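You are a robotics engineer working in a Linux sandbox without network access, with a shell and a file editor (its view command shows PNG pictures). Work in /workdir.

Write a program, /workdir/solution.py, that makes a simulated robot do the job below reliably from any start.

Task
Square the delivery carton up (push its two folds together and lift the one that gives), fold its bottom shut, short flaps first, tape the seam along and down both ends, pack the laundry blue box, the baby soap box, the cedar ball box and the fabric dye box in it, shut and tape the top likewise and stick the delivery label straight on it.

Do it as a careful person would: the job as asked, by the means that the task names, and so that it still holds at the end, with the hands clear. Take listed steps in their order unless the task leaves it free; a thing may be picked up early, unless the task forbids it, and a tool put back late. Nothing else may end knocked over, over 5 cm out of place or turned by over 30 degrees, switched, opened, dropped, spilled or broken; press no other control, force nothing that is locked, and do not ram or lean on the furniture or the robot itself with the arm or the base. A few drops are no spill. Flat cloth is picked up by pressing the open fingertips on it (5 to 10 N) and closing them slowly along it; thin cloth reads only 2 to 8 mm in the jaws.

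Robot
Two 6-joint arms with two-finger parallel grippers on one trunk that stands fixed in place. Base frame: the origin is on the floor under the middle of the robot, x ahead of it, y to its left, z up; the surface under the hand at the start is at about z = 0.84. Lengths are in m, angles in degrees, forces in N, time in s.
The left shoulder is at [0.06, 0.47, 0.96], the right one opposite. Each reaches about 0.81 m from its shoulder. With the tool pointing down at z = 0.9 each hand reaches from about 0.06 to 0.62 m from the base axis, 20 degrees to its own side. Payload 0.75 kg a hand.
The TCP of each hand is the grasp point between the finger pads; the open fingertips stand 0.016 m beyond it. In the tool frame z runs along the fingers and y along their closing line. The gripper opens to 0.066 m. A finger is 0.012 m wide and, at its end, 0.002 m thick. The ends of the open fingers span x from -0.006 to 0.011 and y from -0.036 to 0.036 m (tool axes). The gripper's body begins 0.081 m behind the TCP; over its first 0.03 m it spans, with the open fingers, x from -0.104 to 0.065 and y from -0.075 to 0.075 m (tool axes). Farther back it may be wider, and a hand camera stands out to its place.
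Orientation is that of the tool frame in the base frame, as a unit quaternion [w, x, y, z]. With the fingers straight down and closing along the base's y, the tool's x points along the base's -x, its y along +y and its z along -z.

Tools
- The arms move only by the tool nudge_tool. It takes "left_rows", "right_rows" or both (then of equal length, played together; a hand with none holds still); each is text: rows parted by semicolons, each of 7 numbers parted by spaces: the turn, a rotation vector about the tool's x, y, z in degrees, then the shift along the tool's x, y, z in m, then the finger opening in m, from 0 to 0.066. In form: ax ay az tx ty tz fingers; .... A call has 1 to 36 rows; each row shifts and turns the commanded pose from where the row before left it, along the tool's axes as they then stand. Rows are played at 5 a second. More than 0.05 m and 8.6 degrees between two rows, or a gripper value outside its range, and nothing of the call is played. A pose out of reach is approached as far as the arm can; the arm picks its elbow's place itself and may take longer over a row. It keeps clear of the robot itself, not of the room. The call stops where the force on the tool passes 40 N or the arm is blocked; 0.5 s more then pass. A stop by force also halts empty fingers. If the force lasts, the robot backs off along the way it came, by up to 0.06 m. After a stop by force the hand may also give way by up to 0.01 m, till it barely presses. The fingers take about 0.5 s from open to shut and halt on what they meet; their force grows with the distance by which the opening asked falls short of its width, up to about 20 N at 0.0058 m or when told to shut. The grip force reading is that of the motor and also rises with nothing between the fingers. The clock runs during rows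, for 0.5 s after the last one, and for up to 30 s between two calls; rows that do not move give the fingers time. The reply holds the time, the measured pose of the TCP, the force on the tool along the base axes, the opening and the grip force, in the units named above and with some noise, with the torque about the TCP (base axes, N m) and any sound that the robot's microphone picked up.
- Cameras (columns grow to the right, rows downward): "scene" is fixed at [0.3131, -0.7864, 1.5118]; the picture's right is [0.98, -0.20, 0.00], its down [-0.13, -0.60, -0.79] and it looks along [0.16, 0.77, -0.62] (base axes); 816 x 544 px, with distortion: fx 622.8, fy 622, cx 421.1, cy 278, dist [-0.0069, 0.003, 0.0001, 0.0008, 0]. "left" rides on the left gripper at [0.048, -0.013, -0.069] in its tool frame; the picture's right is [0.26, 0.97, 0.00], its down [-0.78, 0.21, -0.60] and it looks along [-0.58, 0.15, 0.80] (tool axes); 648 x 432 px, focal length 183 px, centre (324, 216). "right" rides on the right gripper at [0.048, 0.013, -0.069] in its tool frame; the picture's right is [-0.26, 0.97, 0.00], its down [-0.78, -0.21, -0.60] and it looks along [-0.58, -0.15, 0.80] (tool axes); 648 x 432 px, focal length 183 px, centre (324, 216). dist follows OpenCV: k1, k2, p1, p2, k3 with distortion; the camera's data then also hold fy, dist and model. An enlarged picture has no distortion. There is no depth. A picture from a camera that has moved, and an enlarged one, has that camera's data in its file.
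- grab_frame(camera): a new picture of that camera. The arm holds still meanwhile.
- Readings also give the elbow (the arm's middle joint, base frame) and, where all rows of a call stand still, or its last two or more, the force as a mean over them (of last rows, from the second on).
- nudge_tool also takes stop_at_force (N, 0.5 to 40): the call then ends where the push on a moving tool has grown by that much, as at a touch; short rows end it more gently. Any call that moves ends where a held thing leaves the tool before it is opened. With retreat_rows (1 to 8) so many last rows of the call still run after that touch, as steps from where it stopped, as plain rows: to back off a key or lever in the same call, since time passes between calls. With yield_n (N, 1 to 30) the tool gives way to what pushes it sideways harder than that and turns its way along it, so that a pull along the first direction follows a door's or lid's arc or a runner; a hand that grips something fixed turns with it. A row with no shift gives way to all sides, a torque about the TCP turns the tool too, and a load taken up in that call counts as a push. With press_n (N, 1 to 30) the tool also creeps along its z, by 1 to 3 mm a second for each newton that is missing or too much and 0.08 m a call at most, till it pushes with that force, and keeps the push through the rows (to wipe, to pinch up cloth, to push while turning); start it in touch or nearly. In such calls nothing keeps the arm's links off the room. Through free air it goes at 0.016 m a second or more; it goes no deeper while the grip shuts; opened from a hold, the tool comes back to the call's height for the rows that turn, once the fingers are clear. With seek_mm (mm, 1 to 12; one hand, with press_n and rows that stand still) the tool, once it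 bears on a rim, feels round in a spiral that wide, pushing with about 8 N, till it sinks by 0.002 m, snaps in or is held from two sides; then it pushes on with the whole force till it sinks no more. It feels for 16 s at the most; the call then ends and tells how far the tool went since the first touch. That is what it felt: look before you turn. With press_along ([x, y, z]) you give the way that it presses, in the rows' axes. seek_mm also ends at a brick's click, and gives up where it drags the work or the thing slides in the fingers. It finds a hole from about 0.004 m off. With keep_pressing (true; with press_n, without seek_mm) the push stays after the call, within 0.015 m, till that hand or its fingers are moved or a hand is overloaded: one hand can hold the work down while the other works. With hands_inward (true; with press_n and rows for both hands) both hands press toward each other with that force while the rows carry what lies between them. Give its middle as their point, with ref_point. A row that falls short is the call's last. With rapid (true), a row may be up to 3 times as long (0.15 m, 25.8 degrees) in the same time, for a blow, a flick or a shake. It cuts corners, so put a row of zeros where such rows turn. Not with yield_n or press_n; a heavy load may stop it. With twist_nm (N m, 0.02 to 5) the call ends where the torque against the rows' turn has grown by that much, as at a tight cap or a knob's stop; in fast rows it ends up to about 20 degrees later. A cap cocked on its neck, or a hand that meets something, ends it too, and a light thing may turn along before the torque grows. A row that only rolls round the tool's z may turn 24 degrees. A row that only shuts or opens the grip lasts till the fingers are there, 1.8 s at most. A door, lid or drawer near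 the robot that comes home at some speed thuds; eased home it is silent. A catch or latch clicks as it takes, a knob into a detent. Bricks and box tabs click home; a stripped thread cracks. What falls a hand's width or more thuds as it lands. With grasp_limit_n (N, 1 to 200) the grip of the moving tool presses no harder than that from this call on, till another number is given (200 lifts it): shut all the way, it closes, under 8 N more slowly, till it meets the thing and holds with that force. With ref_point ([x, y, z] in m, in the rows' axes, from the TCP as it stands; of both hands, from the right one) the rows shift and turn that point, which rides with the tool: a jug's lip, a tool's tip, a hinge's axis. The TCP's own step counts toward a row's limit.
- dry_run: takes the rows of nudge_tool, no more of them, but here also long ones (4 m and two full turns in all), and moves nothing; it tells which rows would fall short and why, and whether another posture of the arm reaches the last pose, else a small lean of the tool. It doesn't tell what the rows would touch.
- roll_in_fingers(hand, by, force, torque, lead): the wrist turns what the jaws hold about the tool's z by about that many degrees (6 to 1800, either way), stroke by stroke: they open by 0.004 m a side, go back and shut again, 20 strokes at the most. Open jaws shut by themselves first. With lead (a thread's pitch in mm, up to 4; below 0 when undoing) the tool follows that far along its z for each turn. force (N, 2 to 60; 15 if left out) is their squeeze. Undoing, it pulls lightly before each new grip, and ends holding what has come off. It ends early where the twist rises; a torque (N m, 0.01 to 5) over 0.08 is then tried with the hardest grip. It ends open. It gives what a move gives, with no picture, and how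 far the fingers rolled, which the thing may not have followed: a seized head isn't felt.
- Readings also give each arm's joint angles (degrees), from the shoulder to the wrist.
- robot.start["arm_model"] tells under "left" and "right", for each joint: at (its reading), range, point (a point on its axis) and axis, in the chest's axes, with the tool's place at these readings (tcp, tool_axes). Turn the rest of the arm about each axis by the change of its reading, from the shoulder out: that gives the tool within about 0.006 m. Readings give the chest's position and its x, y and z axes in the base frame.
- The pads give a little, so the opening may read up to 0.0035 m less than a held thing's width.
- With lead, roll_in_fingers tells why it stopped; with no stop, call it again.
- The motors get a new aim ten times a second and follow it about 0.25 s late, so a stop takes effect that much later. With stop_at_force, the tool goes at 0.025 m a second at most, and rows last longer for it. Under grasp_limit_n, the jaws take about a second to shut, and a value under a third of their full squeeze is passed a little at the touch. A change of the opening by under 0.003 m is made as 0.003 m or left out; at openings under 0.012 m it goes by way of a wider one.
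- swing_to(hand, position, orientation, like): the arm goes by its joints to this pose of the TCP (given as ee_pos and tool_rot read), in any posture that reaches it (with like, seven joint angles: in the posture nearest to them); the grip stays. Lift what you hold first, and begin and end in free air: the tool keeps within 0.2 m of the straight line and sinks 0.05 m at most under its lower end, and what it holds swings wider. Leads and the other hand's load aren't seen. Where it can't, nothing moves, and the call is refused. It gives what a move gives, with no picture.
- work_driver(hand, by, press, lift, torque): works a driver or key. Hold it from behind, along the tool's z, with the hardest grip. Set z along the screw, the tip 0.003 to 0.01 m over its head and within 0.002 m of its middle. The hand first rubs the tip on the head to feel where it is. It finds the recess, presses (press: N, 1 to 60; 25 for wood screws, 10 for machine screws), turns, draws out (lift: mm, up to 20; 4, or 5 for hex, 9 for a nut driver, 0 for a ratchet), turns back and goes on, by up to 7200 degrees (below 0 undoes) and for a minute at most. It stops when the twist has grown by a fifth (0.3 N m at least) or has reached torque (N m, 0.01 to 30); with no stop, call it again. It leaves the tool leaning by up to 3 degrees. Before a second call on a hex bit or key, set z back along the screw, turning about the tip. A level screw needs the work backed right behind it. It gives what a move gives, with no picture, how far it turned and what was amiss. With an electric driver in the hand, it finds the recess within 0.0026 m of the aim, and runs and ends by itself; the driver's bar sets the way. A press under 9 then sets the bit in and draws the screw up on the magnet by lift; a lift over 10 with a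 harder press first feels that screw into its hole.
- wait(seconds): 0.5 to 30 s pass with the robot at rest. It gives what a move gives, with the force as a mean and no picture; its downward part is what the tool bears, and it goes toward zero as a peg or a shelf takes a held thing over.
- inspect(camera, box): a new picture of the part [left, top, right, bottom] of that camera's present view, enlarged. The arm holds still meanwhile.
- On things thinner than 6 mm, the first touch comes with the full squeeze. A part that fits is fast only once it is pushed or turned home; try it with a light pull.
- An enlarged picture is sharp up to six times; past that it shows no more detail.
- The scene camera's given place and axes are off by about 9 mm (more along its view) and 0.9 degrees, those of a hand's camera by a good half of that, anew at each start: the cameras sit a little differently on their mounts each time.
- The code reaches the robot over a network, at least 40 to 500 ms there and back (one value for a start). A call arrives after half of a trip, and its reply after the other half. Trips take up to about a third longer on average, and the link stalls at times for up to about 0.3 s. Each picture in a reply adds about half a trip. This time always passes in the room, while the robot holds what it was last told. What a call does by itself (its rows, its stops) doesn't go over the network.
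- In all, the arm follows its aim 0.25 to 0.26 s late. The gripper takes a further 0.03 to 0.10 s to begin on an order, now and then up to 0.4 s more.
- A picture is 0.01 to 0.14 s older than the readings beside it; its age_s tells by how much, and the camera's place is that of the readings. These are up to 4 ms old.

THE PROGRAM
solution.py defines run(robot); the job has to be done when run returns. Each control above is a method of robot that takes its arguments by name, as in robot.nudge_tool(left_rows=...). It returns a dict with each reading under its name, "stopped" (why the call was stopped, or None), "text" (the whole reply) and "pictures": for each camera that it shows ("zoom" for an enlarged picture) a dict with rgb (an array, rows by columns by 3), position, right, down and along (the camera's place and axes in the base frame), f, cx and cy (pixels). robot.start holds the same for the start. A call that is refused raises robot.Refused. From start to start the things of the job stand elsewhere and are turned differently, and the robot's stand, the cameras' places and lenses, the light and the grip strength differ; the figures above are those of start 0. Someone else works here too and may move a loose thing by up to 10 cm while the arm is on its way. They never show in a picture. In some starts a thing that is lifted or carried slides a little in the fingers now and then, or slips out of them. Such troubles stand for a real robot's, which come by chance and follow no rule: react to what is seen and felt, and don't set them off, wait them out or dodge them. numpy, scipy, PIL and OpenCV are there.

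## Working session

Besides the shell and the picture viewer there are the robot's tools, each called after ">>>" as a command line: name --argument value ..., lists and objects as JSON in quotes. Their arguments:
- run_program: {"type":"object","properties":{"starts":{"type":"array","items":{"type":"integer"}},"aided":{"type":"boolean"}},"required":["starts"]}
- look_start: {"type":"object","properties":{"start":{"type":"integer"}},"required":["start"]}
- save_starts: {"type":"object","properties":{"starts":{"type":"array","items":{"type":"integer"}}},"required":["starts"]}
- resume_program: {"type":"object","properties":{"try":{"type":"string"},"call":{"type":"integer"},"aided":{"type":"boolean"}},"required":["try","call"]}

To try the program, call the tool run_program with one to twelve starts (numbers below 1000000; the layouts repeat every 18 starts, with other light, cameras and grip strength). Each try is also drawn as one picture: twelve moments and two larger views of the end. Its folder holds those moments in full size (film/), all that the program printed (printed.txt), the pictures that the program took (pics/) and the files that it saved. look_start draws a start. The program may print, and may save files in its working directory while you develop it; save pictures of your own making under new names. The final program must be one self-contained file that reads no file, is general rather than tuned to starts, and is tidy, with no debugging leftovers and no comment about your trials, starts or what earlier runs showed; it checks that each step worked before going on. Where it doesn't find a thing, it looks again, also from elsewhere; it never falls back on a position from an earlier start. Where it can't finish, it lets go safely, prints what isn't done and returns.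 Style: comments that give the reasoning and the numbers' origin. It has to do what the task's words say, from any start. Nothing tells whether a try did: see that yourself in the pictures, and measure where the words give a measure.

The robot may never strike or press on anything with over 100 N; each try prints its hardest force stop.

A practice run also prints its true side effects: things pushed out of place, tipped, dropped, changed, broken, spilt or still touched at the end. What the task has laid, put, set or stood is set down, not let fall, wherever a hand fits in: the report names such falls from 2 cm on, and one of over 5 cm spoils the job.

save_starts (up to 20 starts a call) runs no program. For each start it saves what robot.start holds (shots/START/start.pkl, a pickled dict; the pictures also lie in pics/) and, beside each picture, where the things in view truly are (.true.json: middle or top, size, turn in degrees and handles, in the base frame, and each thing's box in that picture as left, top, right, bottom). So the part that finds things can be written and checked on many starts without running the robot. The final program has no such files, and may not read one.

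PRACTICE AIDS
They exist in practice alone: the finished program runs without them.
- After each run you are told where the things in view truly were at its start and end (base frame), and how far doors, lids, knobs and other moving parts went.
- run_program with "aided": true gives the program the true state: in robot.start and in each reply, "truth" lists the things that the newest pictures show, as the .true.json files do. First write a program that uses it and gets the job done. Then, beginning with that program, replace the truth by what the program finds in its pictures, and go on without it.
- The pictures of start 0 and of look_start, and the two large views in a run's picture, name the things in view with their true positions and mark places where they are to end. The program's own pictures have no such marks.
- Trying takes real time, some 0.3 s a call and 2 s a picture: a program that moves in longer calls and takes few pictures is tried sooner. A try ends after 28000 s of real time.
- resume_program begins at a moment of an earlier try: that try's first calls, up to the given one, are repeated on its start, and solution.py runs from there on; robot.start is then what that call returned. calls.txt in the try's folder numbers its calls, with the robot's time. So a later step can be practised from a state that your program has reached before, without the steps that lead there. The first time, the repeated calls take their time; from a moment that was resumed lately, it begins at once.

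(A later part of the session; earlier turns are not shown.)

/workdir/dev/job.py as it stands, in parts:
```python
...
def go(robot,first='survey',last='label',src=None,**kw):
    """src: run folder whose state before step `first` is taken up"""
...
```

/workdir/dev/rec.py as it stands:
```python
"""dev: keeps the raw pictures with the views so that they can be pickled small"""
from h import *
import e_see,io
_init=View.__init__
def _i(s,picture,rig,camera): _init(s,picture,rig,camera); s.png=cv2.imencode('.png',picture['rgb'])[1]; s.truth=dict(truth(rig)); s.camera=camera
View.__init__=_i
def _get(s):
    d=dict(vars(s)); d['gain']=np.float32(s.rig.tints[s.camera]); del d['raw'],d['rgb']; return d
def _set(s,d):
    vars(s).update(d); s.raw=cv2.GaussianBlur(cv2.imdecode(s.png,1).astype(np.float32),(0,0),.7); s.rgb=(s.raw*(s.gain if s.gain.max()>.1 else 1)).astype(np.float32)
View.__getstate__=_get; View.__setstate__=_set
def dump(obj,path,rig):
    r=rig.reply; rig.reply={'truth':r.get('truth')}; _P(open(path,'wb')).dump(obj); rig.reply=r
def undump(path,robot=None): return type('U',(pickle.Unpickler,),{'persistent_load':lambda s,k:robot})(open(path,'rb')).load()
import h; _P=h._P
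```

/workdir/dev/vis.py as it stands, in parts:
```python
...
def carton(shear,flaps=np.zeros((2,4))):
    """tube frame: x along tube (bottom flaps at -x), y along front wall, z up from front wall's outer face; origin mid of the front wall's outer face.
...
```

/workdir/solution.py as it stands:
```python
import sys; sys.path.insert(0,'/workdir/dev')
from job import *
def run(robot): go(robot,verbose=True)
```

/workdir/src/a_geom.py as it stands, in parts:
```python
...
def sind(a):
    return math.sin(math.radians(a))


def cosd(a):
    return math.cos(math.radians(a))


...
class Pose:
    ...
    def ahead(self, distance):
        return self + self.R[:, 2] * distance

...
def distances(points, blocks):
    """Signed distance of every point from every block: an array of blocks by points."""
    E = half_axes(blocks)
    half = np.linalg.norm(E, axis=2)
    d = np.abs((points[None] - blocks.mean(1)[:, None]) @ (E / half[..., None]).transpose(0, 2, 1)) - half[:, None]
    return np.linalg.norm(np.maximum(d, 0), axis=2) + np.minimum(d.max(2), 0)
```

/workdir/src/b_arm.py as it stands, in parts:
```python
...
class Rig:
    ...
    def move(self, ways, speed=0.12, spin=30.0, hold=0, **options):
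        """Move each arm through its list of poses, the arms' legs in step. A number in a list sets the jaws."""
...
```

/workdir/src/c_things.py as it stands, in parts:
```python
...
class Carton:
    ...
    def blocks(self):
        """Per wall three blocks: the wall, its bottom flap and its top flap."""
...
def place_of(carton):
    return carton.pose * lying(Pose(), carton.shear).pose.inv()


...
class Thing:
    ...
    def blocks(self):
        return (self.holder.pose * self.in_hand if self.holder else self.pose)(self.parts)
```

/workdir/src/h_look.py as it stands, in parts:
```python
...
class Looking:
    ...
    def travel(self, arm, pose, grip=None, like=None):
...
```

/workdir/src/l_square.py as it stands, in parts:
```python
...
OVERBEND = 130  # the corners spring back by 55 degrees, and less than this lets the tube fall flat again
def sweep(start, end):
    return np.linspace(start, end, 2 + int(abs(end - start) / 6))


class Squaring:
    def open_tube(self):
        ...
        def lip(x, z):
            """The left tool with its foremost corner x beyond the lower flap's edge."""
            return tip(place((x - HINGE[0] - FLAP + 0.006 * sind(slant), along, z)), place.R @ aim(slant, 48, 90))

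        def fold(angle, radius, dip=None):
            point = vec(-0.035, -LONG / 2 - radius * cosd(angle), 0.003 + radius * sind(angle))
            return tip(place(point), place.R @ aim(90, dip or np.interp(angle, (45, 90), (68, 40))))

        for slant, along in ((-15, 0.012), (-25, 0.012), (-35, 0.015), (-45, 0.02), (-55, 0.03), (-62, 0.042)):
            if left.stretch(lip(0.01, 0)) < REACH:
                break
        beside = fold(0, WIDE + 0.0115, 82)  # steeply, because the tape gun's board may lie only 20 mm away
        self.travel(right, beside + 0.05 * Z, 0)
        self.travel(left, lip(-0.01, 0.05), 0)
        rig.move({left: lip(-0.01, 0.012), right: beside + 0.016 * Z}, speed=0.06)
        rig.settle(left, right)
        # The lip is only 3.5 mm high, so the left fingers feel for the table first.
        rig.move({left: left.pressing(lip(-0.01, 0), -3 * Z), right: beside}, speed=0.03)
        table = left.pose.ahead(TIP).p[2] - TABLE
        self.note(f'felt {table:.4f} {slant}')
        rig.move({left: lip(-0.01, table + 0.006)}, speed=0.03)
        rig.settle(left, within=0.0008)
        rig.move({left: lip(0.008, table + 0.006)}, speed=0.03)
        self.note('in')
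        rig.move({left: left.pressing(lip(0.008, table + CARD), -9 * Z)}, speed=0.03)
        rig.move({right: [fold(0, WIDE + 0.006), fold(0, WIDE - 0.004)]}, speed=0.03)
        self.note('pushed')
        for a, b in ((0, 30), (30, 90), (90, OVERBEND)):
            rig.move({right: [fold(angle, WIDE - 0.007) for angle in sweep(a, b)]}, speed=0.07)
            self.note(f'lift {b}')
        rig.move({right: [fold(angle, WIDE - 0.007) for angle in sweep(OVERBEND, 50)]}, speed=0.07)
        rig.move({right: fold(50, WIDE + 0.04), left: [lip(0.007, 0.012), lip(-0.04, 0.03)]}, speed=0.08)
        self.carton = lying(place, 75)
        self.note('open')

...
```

```bash
cd /workdir; cat runs/013_start0/solution.py | cut -c1-220; cat runs/013_start0/printed.txt | cut -c1-170 | head -14; cd dev; python3 -c "
from job import *
j=undump('/workdir/runs/089_start1/before_open.pkl'); P=place_of(j.carton).inv(); print(P(j.boards[0].blocks())[0,1::2],P(j.carton.blocks()).min((0,1)))"
```

```text
import sys; sys.path.insert(0,'/workdir/dev')
from h import *
def run(robot):
    g=rig0(robot); L,R=g.arms
    RL=aim(-5,48,90); RR=aim(90,68)
    a=vec(.312,-.10,.8465); b=vec(.41,-.386,.842)
    print(L.postures(tip(a,RL)))
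    g.swing(R,tip(b+.1*Z,RR)); g.swing(L,tip(a+.1*Z,RL))
    g.move({L:(tip(a+.02*Z,RL),0.0),R:(tip(b+.03*Z,RR),0.0)})
    g.move({L:tip(a,RL),R:tip(b,RR)},speed=.04); show(g,'down')
    g.move({L:tip(a+.012*X,RL)},speed=.03); zoomat(g,a,50)
    g.move({L:tip(a+.012*X-.012*Z,RL),R:tip(b+.018*Y,RR)},speed=.03); show(g,'in'); zoomat(g,a,50); pic(g); tcarton(g)
    def at(a): return tip((.41,-.225-.143*cosd(a),.8415+.143*sind(a)),RR)
    for a0,a1 in ((0,15),(15,30),(30,45)):
        g.move({R:[at(a) for a in np.arange(a0,a1+.1,3)]},speed=.06); show(g,str(a1),R); tcarton(g)
    pic(g); save(g,'sq45')
[array([-79.033,  54.36 ,  50.993,  43.926,  68.021,   1.234])]
down n=5 l p=[ 0.3  -0.099 0.86 ] err=[-1.1 0.  1.4] F=[ 0. -4. 4.] op=0.0
down n=5 r p=[ 0.413 -0.389 0.863] err=[3. 3.1 6.1] F=[ 1. 2. 14.] op=0.0
in n=8 l p=[ 0.315 -0.101 0.859] err=[ 1.3 -2. 12.9] F=[ -1. -10. 13.] op=0.0
in n=8 r p=[ 0.414 -0.383 0.86 ] err=[ 4.3 -9.1 2.7] F=[ -2. -12. 12.] op=0.0
 carton None in ([0.403, -0.117, 0.919], -90.0) bbf=0 btf=0 bw=177 fbf=-0 lbf=-0 lw=3 rbf=-0 rtf=-0
15 n=11 r p=[ 0.413 -0.379 0.893] err=[ 2.5 -9.4 -0.7] F=[ 0. -8. -9.] op=0.0
 carton None in ([0.403, -0.117, 0.919], -90.0) bbf=0 btf=0 bw=164 fbf=0 lbf=-0 lw=16 rbf=-0 rtf=-0
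30 n=12 r p=[ 0.414 -0.364 0.927] err=[ 3.9 -9.6 -0.5] F=[ -0. -10. -5.] op=0.0
 carton None in ([0.403, -0.116, 0.919], -90.0) bbf=0 btf=0 bw=150 fbf=0 lbf=-0 lw=30 rbf=-0 rtf=-0
45 n=13 r p=[ 0.414 -0.338 0.962] err=[ 4.3 -6.  4.3] F=[-2. -5. -4.] op=0.0
 carton None in ([0.403, -0.116, 0.918], -90.0) bbf=0 btf=0 bw=133 fbf=-0 lbf=-0 lw=47 rbf=-0 rtf=-0
saved sq45 013_start0 call 14
[[-0.157 -0.421  0.01 ]
 [-0.145 -0.261  0.01 ]
 [ 0.182 -0.447  0.01 ]
 [ 0.194 -0.287  0.01 ]] [-0.127 -0.26   0.   ]
```

```bash
cd /workdir
python3 - <<'E'
s=open('src/l_square.py').read()
a=s.index("        def fold(angle"); b=s.index("        for slant, along in")
s=s[:a]+'''        def fold(angle, radius, dip=None):
            """The right tool with its rear finger at the fold: alone, it fits between that and the tape gun's board."""
            R = place.R @ aim(90, dip or np.interp(angle, (0, 12, 45, 90), (80, 66, 62, 40)), 90)
            return tip(place((across, -LONG / 2 - radius * cosd(angle), 0.003 + radius * sind(angle))) + R[:, 1] * OPEN / 2, R)

        gap, across = max((distances(place([(x, -LONG / 2 - WIDE, 0.005)]), self.boards[0].blocks()).min(), x)
                          for x in (-0.035, 0.03))
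        across = across if gap < 0.02 else -0.035
        print('gap', gap, across)
'''+s[b:]
s=s.replace("        beside = fold(0, WIDE + 0.0115, 82)  # steeply, because the tape gun's board may lie only 20 mm away\n        self.travel(right, beside + 0.05 * Z, 0)","        beside = fold(0, WIDE + np.clip(gap - 0.008, 0.003, 0.007))\n        self.travel(right, beside + 0.05 * Z, OPEN)")
s=s.replace("rig.move({right: [fold(0, WIDE + 0.006), fold(0, WIDE - 0.004)]}, speed=0.03)","rig.move({right: fold(0, WIDE - 0.009)}, speed=0.03)")
s=s.replace("[fold(angle, WIDE - 0.007) for angle in sweep(a, b)]","[fold(angle, WIDE - 0.009) for angle in sweep(a, b)]")
s=s.replace("[fold(angle, WIDE - 0.007) for angle in sweep(OVERBEND, 50)]","[fold(angle, WIDE - 0.009, 40) for angle in sweep(OVERBEND, 60)]")
s=s.replace("rig.move({right: fold(50, WIDE + 0.04), left","rig.move({right: right.goal.ahead(-0.06), left")
open('src/l_square.py','w').write(s)
E
cat > solution.py <<'E'
import sys; sys.path.insert(0,'/workdir/dev')
from job import *
def run(robot): go(robot,'open',src='089_start1',verbose=True)
E
tail -3 runs/089_start1/calls.txt; sed -n 57,61p runs/089_start1/calls.txt
```

```text
91 130.4 s grab_frame
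92 132.7 s swing_to
93 132.8 s grab_frame
57 76.4 s swing_to
58 76.5 s grab_frame
59 80.8 s nudge_tool
60 82.8 s swing_to
61 84.4 s nudge_tool
```

```bash
cd /workdir; cat solution.py; wc -l src/*.py dev/*.py
```

```text
import sys; sys.path.insert(0,'/workdir/dev')
from job import *
def run(robot): go(robot,'open',src='089_start1',verbose=True)
   172 src/a_geom.py
   332 src/b_arm.py
   108 src/c_things.py
    77 src/d_ways.py
   209 src/e_see.py
    87 src/f_calibrate.py
   221 src/h_look.py
    91 src/l_square.py
   129 src/m_close.py
   216 src/n_tape.py
    48 src/o_turn.py
   114 src/p_pack.py
    59 src/q_label.py
    86 src/z_job.py
    69 dev/aid.py
    20 dev/cal1.py
    33 dev/cal2.py
    26 dev/cal3.py
     8 dev/cal4.py
    16 dev/cal5.py
    24 dev/cal6.py
    16 dev/cal7.py
    53 dev/dry.py
    80 dev/fast.py
   152 dev/h.py
    75 dev/job.py
    16 dev/kin.py
   145 dev/lib.py
    14 dev/mont.py
    15 dev/rec.py
    18 dev/rect.py
    27 dev/search1.py
    26 dev/search2.py
    21 dev/search3.py
     9 dev/show.py
    21 dev/sysid.py
    12 dev/t1.py
     7 dev/two.py
    95 dev/vis.py
  2947 total
```

```bash
cd /workdir; cat src/a_geom.py src/b_arm.py
```

```text
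import itertools
import math
import re

import cv2
import numpy as np
from scipy.ndimage import gaussian_filter1d, map_coordinates
from scipy.optimize import least_squares

# ---------------------------------------------------------------- geometry

X, Y, Z = np.eye(3)
EYE = np.eye(3)


class Trouble(Exception):
    """A step could not be done or did not hold."""


class Stopped(Trouble):
    """The robot ended a move early."""


def vec(*values):
    return np.array(values, float)


def norm(v):
    return float(np.linalg.norm(v))


def unit(v):
    return np.asarray(v, float) / norm(v)


def sind(a):
    return math.sin(math.radians(a))


def cosd(a):
    return math.cos(math.radians(a))


def wrap(a, period=360.0):
    return (a + period / 2) % period - period / 2


def heading(v):
    return math.degrees(math.atan2(v[1], v[0]))


def turn(rotvec):
    """Rotation matrix of a rotation vector given in degrees."""
    return cv2.Rodrigues(np.radians(np.asarray(rotvec, float)))[0]


def turn_of(R):
    """Rotation vector of a matrix, in degrees."""
    s = vec(R[2, 1] - R[1, 2], R[0, 2] - R[2, 0], R[1, 0] - R[0, 1]) / 2
    c = (np.trace(R) - 1) / 2
    if c > -0.9:
        return np.degrees(s * (math.atan2(norm(s), c) / norm(s) if norm(s) > 1e-12 else 1.0))
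    return np.degrees(cv2.Rodrigues(R)[0].ravel())


def rot_z(a):
    c, s = cosd(a), sind(a)
    return np.array([[c, -s, 0], [s, c, 0], [0, 0, 1.0]])


def rot_y(a):
    c, s = cosd(a), sind(a)
    return np.array([[c, 0, s], [0, 1.0, 0], [-s, 0, c]])


def rot_x(a):
    c, s = cosd(a), sind(a)
    return np.array([[1.0, 0, 0], [0, c, -s], [0, s, c]])


def from_quat(q):
    s = norm(q[1:])
    return turn(np.asarray(q[1:]) / s * 2 * math.degrees(math.atan2(s, q[0]))) if s > 1e-9 else EYE


def to_quat(R):
    v = turn_of(R)
    a = norm(v)
    return [cosd(a / 2)] + [float(c) for c in v / max(a, 1e-9) * sind(a / 2)]


def aim(azimuth, dip, roll=0.0):
    """Tool axes with the fingers toward `azimuth`, `dip` below level; at roll 0 the jaws close level."""
    return rot_z(azimuth) @ rot_y(90 + dip) @ rot_z(roll)


def axes(z, y):
    """Tool axes with the fingers along z, closing as nearly along y as can be."""
    z = unit(z)
    y = unit(y - z * (y @ z))
    return np.column_stack([np.cross(y, z), y, z])


class Pose:
    """A place p and axes R. `a * b` chains two poses, `a(points)` maps points."""

    def __init__(self, p=(0, 0, 0), R=EYE):
        self.p, self.R = np.asarray(p, float), R

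    def __mul__(self, other):
        return Pose(self.p + self.R @ other.p, self.R @ other.R)

    def __call__(self, points):
        return np.asarray(points, float) @ self.R.T + self.p

    def __add__(self, shift):
        return Pose(self.p + shift, self.R)

    def __sub__(self, shift):
        return Pose(self.p - shift, self.R)

    def inv(self):
        return Pose(-self.R.T @ self.p, self.R.T)

    def ahead(self, distance):
        return self + self.R[:, 2] * distance

    def turned(self, rotvec, about):
        R = turn(rotvec)
        return Pose(about + R @ (self.p - about), R @ self.R)

    def toward(self, other, share):
        return Pose(self.p + (other.p - self.p) * share, self.R @ turn(turn_of(self.R.T @ other.R) * share))


CORNERS = np.array(list(itertools.product((-1, 1), repeat=3)), float)
EDGES = [(a, b) for a in range(8) for b in range(a + 1, 8) if np.abs(CORNERS[a] - CORNERS[b]).sum() == 2]


def block(centre, size, R=EYE):
    """The eight corners of a cuboid; things are modelled as arrays of these."""
    return np.asarray(centre, float) + (CORNERS * np.asarray(size) / 2) @ R.T


def span(x, y, z):
    return block([np.mean(x), np.mean(y), np.mean(z)], [x[1] - x[0], y[1] - y[0], z[1] - z[0]])


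def half_axes(blocks):
    return np.stack([blocks[:, 4] - blocks[:, 0], blocks[:, 2] - blocks[:, 0], blocks[:, 1] - blocks[:, 0]], 1) / 2


def ray_hits(origin, points, blocks, limit=np.inf):
    """Whether each ray from origin through a point meets a block within `limit` times its length."""
    if not len(blocks) or not len(points):
        return np.zeros(len(points), bool)
    E = half_axes(blocks)
    E = E / (E * E).sum(2, keepdims=True)
    start = np.einsum('bij,bj->bi', E, origin - blocks.mean(1))[:, None]
    step = (points - origin) @ E.transpose(0, 2, 1)
    step = np.where(np.abs(step) < 1e-9, 1e-9, step)
    t0, t1 = (-1 - start) / step, (1 - start) / step
    near, far = np.minimum(t0, t1).max(2), np.maximum(t0, t1).min(2)
    return ((near < far) & (far > 0) & (near < limit)).any(0)


def distances(points, blocks):
    """Signed distance of every point from every block: an array of blocks by points."""
    E = half_axes(blocks)
    half = np.linalg.norm(E, axis=2)
    d = np.abs((points[None] - blocks.mean(1)[:, None]) @ (E / half[..., None]).transpose(0, 2, 1)) - half[:, None]
    return np.linalg.norm(np.maximum(d, 0), axis=2) + np.minimum(d.max(2), 0)
from a_geom import *
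# ---------------------------------------------------------------- the arms

# Link lengths and joint ranges as robot.start["arm_model"] gives them, taken back to all joints at zero.
UPPER_ARM, FOREARM, HAND = vec(0.0595, 0, 0.3), 0.3, 0.2
JOINT_LOW, JOINT_HIGH = vec(-175, -104, 2, -175, -105, -175), vec(175, 70, 178, 175, 126, 175)
LINKS = ((rot_z, 2, 0 * X), (rot_y, 1, 0 * X), (rot_y, 1, UPPER_ARM), (rot_z, 2, 0.2 * Z), (rot_y, 1, 0.1 * Z),
         (rot_z, 2, 0.07 * Z))
# Mass (kg) and its centre for the links after the waist: typical for an arm of this build.
MASSES = ((1, 0.80, vec(0.02, 0, 0.227)), (2, 0.39, 0.105 * Z), (3, 0.27, 0.05 * Z), (4, 0.13, 0.047 * Z),
          (5, 0.60, vec(-0.015, 0, 0.045)))
# A joint rests off its command by SAG per N m of weight, and trails it by STICK plus DRAG per N m
# (degrees, fitted to the readings against the commands).
SAG = vec(0.31, 0.22, 0.12, 0.55, 0.25, 0.3)
STICK = vec(0.16, 0.50, 0.35, 0.22, 0.26, 0.19)
DRAG = vec(0, 0.10, 0.04, 0, 0, 0)
OPEN = 0.066
TIP = 0.016  # the fingertips stand this far beyond the TCP
# Beyond this distance from shoulder to wrist, the joints' friction alone reads as 40 N and stops the arm.
REACH = 0.555


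def tip(point, R):
    """The tool's pose that puts the fingertips at a point."""
    return Pose(point - R[:, 2] * TIP, R)


def finger_points(opening, steps=1):
    """Points on both fingers in tool axes: 12 mm wide at the tip, 52 mm wide and 20 mm thick at the root."""
    profile = ((TIP, 0.006, 0, 0.002), (0.006, 0.009, 0.001, 0.007), (-0.006, 0.013, 0.002, 0.012),
               (-0.02, 0.017, 0.004, 0.018), (-0.035, 0.021, 0.005, 0.024), (-0.05, 0.027, 0.007, 0.027),
               (-0.07, 0.021, 0.007, 0.027))
    rings = np.array([[(0.002 + sx * wide, sy * (opening / 2 + y), z) for y in (inner, outer) for sx in (-1, 0, 1)
                       for sy in (-1, 1)] for z, wide, inner, outer in profile])
    return np.concatenate([np.linspace(a, b, steps + 1)[1:] for a, b in zip(rings, rings[1:])] + [rings[:1]]).reshape(-1, 3)


# The finger rail, the motor, the camera block on its bracket, and the wrist (tool axes, measured in pictures).
HAND_BLOCKS = np.array([span((-0.025, 0.027), (-0.075, 0.075), (-0.097, -0.072)),
                        span((-0.038, 0.015), (-0.035, 0.035), (-0.13, -0.08)),
                        span((-0.07, -0.035), (-0.02, 0.02), (-0.132, -0.108)),
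                        span((-0.107, -0.064), (-0.023, 0.023), (-0.135, -0.09)),
                        span((-0.025, 0.025), (-0.03, 0.03), (-0.2, -0.13))])


def edge_points(blocks, step=0.018):
    points = []
    for B in blocks:
        for a, b in EDGES:
            points += list(np.linspace(B[a], B[b], 2 + int(norm(B[a] - B[b]) / step)))
    return np.unique(np.round(points, 5), axis=0)


def rod(a, b, width):
    along = unit(b - a)
    return block((a + b) / 2, (width, width, norm(b - a)), axes(along, X if abs(along[0]) < 0.9 else Y))


class Arm:
    """One arm. Poses and joint angles here are true ones; `error` is what the motors' readings lack."""

    def __init__(self, name):
        self.name = name
        self.side = 1 if name == 'left' else -1
        self.shoulder = vec(0.06, 0.47 * self.side, 0.96)
        self.signs = vec(-self.side, 1, 1, -self.side, 1, -self.side)  # the left arm's roll joints count backward
        self.error = np.zeros(6)
        self.base = self.drawn = Pose(self.shoulder)  # where the arm truly stands, and where its controller has it
        self.mount = np.zeros(6)  # the hand camera's shift (mm) and turn (degrees) on its mount
        stalk = span((0.025, 0.064), (-0.013 * self.side - 0.012, -0.013 * self.side + 0.012), (-0.088, -0.064))
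        self.blocks = np.concatenate([HAND_BLOCKS, [stalk]])
        self.body = edge_points(self.blocks)
        self.load = None  # (mass, centre in tool axes) of what is carried
        self.grip = OPEN
        self.trail = np.zeros(6)  # per joint, from -1 to 1: the way it last moved
        self.trim = np.zeros(6)  # what the model of sag and friction lacks at the present place
        self.read = self.q = self.pose = self.force = self.opening = self.goal = self.q_goal = self.sent = None

    def frames(self, q, base=None):
        """Each joint's point, the axes after it and its own axis; and the tool's pose."""
        p, R, joints = (base or self.base).p, (base or self.base).R, []
        for angle, (rot, axis, offset) in zip(q, LINKS):
            p = p + R @ offset
            R = R @ rot(angle)
            joints.append((p, R, R[:, axis]))
        return joints, Pose(p + R[:, 2] * (HAND - 0.07), R)

    def forward(self, q, base=None):
        return self.frames(q, base)[1]

    def stretch(self, pose):
        """Distance from shoulder to wrist; the arm is straight at 0.606 m."""
        return norm(pose.p - pose.R[:, 2] * HAND - self.shoulder)

    def postures(self, pose, margin=0.0):
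        """The joint angles that give this pose, elbow up: none, one or two."""
        pose = self.base.inv() * pose
        w = pose.p - pose.R[:, 2] * HAND
        upper = norm(UPPER_ARM)
        c = (w @ w - upper ** 2 - FOREARM ** 2) / (2 * upper * FOREARM)
        if abs(c) > 1:
            return []
        bend, crank = math.acos(c), math.atan2(UPPER_ARM[0], UPPER_ARM[2])
        lean = math.atan2(math.hypot(w[0], w[1]), w[2]) - math.atan2(FOREARM * math.sin(bend), upper + FOREARM * c)
        arm = np.degrees([math.atan2(w[1], w[0]), lean - crank, bend + crank])
        M = (rot_z(arm[0]) @ rot_y(arm[1] + arm[2])).T @ pose.R
        found = [np.r_[arm, np.degrees([math.atan2(s * M[1, 2], s * M[0, 2]),
                                        math.atan2(s * math.hypot(M[0, 2], M[1, 2]), M[2, 2]),
                                        math.atan2(s * M[2, 1], -s * M[2, 0])])] for s in (1, -1)]
        return [q for q in found if (q - self.error > JOINT_LOW + margin).all()
                and (q - self.error < JOINT_HIGH - margin).all()]

    def posture(self, pose, like):
        return min(self.postures(pose, 1.0), key=lambda q: np.abs(q - like).sum(), default=None)

    def courses(self, poses, margin=4.0):
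        """The ways to go through all these poses without a jump of the joints: each a list of postures."""
        found = []
        for q in self.postures(poses[0], margin):
            way = [q]
            for pose in poses[1:]:
                way += [q for q in self.postures(pose, margin) if np.abs(q - way[-1]).max() < 45][:1]
            if len(way) == len(poses):
                found.append(way)
        return found

    def with_roll(self, pose, q):
        """The posture near q that keeps q's forearm roll, has the fingertips where `pose` has them, and its axes
        as nearly as that allows."""
        def miss(change):
            at = self.forward(q + np.insert(change, 3, 0))
            return np.r_[(at.ahead(TIP).p - pose.ahead(TIP).p) * 3000, turn_of(at.R @ pose.R.T)]

        return q + np.insert(least_squares(miss, np.zeros(5)).x, 3, 0)

    def weight(self, q):
        """The torque of gravity about each joint."""
        joints, tool = self.frames(q)
        masses = [(link, mass, joints[link][0] + joints[link][1] @ centre) for link, mass, centre in MASSES]
        if self.load:
            masses.append((5, self.load[0], tool(self.load[1])))
        return vec(*[sum(9.81 * mass * (axis[1] * (at[0] - p[0]) - axis[0] * (at[1] - p[1]))
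                         for link, mass, at in masses if link >= j) for j, (p, _, axis) in enumerate(joints)])

    def command(self, q):
        """The pose to command so that the arm truly comes to q, against its sag and friction."""
        torque = self.weight(q)
        lead = self.trail * (STICK + DRAG * np.abs(torque)) - SAG * torque + self.trim
        return self.forward(q - self.error + lead, self.drawn)

    def pressing(self, pose, force):
        """The pose to aim for so that the fingertips, kept at `pose` by what they touch, push with `force`."""
        q = self.posture(pose, self.q_goal)
        if q is None:
            return pose
        at = pose.ahead(TIP).p
        return self.forward(q + SAG * vec(*[axis @ np.cross(at - p, force) for p, _, axis in self.frames(q)[0]]))

    def points(self, pose, opening=None, fingers=True):
        tips = finger_points(self.grip if opening is None else opening)
        return pose(np.concatenate([self.body, tips]) if fingers else self.body)

    def limbs(self, q):
        """Upper arm, forearm and wrist housing as blocks."""
        joints = self.frames(q)[0]
        elbow, wrist, R = joints[2][0], joints[4][0], joints[3][1]
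        return np.array([rod(self.shoulder, elbow, 0.07), rod(elbow, wrist, 0.055),
                         block(wrist + R @ vec(0, 0, -0.015), (0.075, 0.085, 0.09), R)])

    def solid(self, q, opening=None):
        """The whole arm as blocks."""
        half = (self.grip if opening is None else opening) / 2
        fingers = [span((0.002 - wide, 0.002 + wide), sorted((s * (half + inner), s * (half + outer))), z)
                   for s in (-1, 1) for wide, inner, outer, z in ((0.011, 0, 0.009, (0, TIP)),
                                                                  (0.019, 0.002, 0.02, (-0.028, 0)),
                                                                  (0.027, 0.004, 0.027, (-0.072, -0.028)))]
        return np.concatenate([self.limbs(q), self.forward(q)(np.concatenate([self.blocks, fingers]))])


class Rig:
    """Both arms, driven in true poses."""

    def __init__(self, robot):
        self.robot = robot
        self.left, self.right = self.arms = Arm('left'), Arm('right')
        self.reply = None
        self.mount = np.zeros(6)  # the scene camera's shift (mm) and turn (degrees)
        self.tints = dict.fromkeys(('scene', 'left', 'right'), (1, 1, 1))
        self.take(robot.start)
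        for arm in self.arms:
            arm.grip = arm.opening
            self.adopt(arm)

    def take(self, reply):
        self.reply = reply
        for arm in self.arms:
            if arm.name + '_ee_pos' in reply:
                angles = reply[arm.name + '_joint angles']
                arm.read = vec(*angles[:2], *angles[3:]) * arm.signs
                arm.told = Pose(reply[arm.name + '_ee_pos'], from_quat(reply[arm.name + '_tool_rot']))
                arm.force = vec(*reply.get(arm.name + '_mean force', reply[arm.name + '_contact_force']))
                arm.opening = reply[arm.name + '_opening']
            arm.q = arm.read + arm.error
            arm.pose = arm.forward(arm.q) + (arm.told.p - arm.forward(arm.read, arm.drawn).p)
        return reply

    def adopt(self, arm):
        """After a stop the command is not known; it is taken to be the one that holds the arm where it is."""
        arm.trail, arm.trim = np.zeros(6), np.zeros(6)
        arm.goal, arm.q_goal, arm.sent = arm.pose, arm.q, arm.command(arm.q)

    def swing(self, arm, q):
        """Go straight by the joints to a posture, through free air."""
        trail, arm.trail, arm.trim = arm.trail, np.clip((q - arm.q) / 2, -1, 1), np.zeros(6)
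        sent, angles = arm.command(q), [float(a) for a in (q - arm.error) * arm.signs]
        try:
            reply = self.take(self.robot.swing_to(hand=arm.name, position=[float(c) for c in sent.p],
                                                  orientation=to_quat(sent.R), like=angles[:2] + [0.0] + angles[2:]))
        except self.robot.Refused as refusal:
            # It refuses wide arcs, and ways close by the other arm. Rows cannot pass the straight wrist.
            print('refused', arm.name, arm.q_goal.round(), q.round(), refusal)
            arm.trail, far = trail, np.abs(q - arm.q_goal).max()
            if far < 60 and q[4] * arm.q_goal[4] > 0:
                return self.follow({arm: np.linspace(arm.q_goal, q, 2 + int(far / 5))[1:]})
            if far < 25:
                raise Stopped(f'the {arm.name} arm cannot swing: {refusal}')
            between = max((arm.q_goal + (q - arm.q_goal) * share for share in (0.4, 0.6)), key=lambda at: abs(at[4]))
            self.swing(arm, between)
            return self.swing(arm, q)
        arm.goal, arm.q_goal, arm.sent = arm.forward(q), q, sent
        if reply['stopped'] or norm(arm.pose.p - arm.goal.p) > 0.03:
            self.adopt(arm)
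            raise Stopped(f'the {arm.name} arm was stopped on its way: {reply["stopped"]}')

    def rows(self, arm, pose, grip):
        """The rows of nudge_tool that take an arm on to a true pose, or to a posture."""
        q, pose = (arm.posture(pose, arm.q_goal), pose) if isinstance(pose, Pose) else (pose, arm.forward(pose))
        if q is None or (np.abs(q - arm.q_goal).max() > 60 and abs(q[4]) > 22):
            raise Trouble(f'the {arm.name} hand cannot reach {pose.p.round(3)}')
        step = q - arm.q_goal
        if abs(step[3]) > 20:  # with the wrist nearly straight, the forearm has to roll far; it does so in stages
            first = self.rows(arm, arm.with_roll(pose, arm.q_goal + step * 18 / abs(step[3])), grip)
            return first + self.rows(arm, pose, grip)
        arm.trail = np.clip(arm.trail + step / 0.12, -1, 1)
        arm.trim = arm.trim * math.exp(-np.abs(step).max() / 25)
        sent = arm.command(q)
        local = arm.sent.inv() * sent
        arm.goal, arm.q_goal, arm.sent, arm.grip = pose, q, sent, grip
        spin = turn_of(local.R)
        parts = math.ceil(max(norm(local.p) / 0.048, norm(spin) / 8.3, 1e-6))
        return ['%.4f %.4f %.4f %.6f %.6f %.6f %.4f' % (*spin / parts, *turn(-spin * k / parts) @ local.p / parts, grip)
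                for k in range(parts)]

    def move(self, ways, speed=0.12, spin=30.0, hold=0, **options):
        """Move each arm through its list of poses, the arms' legs in step. A number in a list sets the jaws."""
        ways = {arm: way if isinstance(way, list) else [way] for arm, way in ways.items()}
        state = {arm: (arm.goal, arm.grip) for arm in ways}
        paths = {arm: [] for arm in ways}
        for leg in range(max(map(len, ways.values()))):
            ends, count = {}, 1
            for arm, way in ways.items():
                item = way[min(leg, len(way) - 1)]
                pose, grip = state[arm]
                ends[arm] = (item if isinstance(item, tuple) else (item, grip) if isinstance(item, Pose)
                             else (pose, item))
                step = pose.inv() * ends[arm][0]
                count = max(count, math.ceil(5 * max(norm(step.p) / speed, norm(turn_of(step.R)) / spin) - 1e-6),
                            3 if ends[arm][1] != grip else 1)
            for arm in ways:
                paths[arm] += [(state[arm][0].toward(ends[arm][0], k / count), ends[arm][1])
                               for k in range(1, count + 1)]
            state = ends
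        steps = [{arm: paths[arm][k] for arm in ways} for k in range(len(paths[next(iter(ways))]))]
        steps += steps[-1:] * hold
        for _ in range(4):
            done, stop = self.play(steps, options)
            if not stop:
                return
            # A flap that slides off a finger is also told as a held thing leaving; that is no reason to end.
            if 'left the tool' not in stop or any(arm.load for arm in ways):
                break
            steps = steps[done:]
        raise Stopped(f'a move was stopped: {stop}')

    def follow(self, ways, **options):
        """Play postures, one a row: for ways on which a wrist goes straight, where poses would be ambiguous."""
        stop = self.play([{arm: (q, arm.grip) for arm, q in zip(ways, postures)} for postures in zip(*ways.values())],
                         options)[1]
        if stop:
            raise Stopped(f'a move was stopped: {stop}')

    def play(self, steps, options):
        """Send the steps, 36 rows a call. Returns how many were done, and why the rest was not."""
        arms = list(steps[0])
        saved = [dict(vars(arm)) for arm in arms]
        rows, owner = {arm: [] for arm in arms}, []
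        try:
            for index, step in enumerate(steps):
                some = {arm: self.rows(arm, *step[arm]) for arm in arms}
                count = max(map(len, some.values()))
                owner += [index] * count
                for arm in arms:
                    rows[arm] += some[arm] + ['0 0 0 0 0 0 %.4f' % arm.grip] * (count - len(some[arm]))
        except Trouble:
            for arm, state in zip(arms, saved):
                vars(arm).update(state)
            raise
        for first in range(0, len(owner), 36):
            text = {arm.name + '_rows': '; '.join(rows[arm][first:first + 36]) for arm in arms}
            stop = self.take(self.robot.nudge_tool(**text, **options))['stopped']
            if stop:
                row = re.search(r'row (\d+)', stop)
                done = owner[min(first + (int(row[1]) - 1 if row else 0), len(owner) - 1)]
                for arm in arms:
                    self.adopt(arm)
                    arm.grip = steps[done][arm][1]
                return done, stop
        return len(steps), None

    def settle(self, *arms, within=0.0012, tries=3):
        """In free air: take out what the readings still lack of the goal."""
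        for _ in range(tries):
            off = [arm for arm in arms if norm(arm.goal.p - arm.pose.p) > within]
            if not off:
                return
            for arm in off:
                lack = arm.q_goal - arm.q
                lack = np.where(np.abs(lack) > 0.07, np.clip(lack, -2, 2), 0)
                onward = lack * arm.trail > 0.5 * np.abs(lack)
                arm.trim = arm.trim + np.where(onward, lack, 0)
                arm.trail = np.where(lack != 0, np.sign(lack), arm.trail)
            self.move({arm: arm.goal for arm in off})
```

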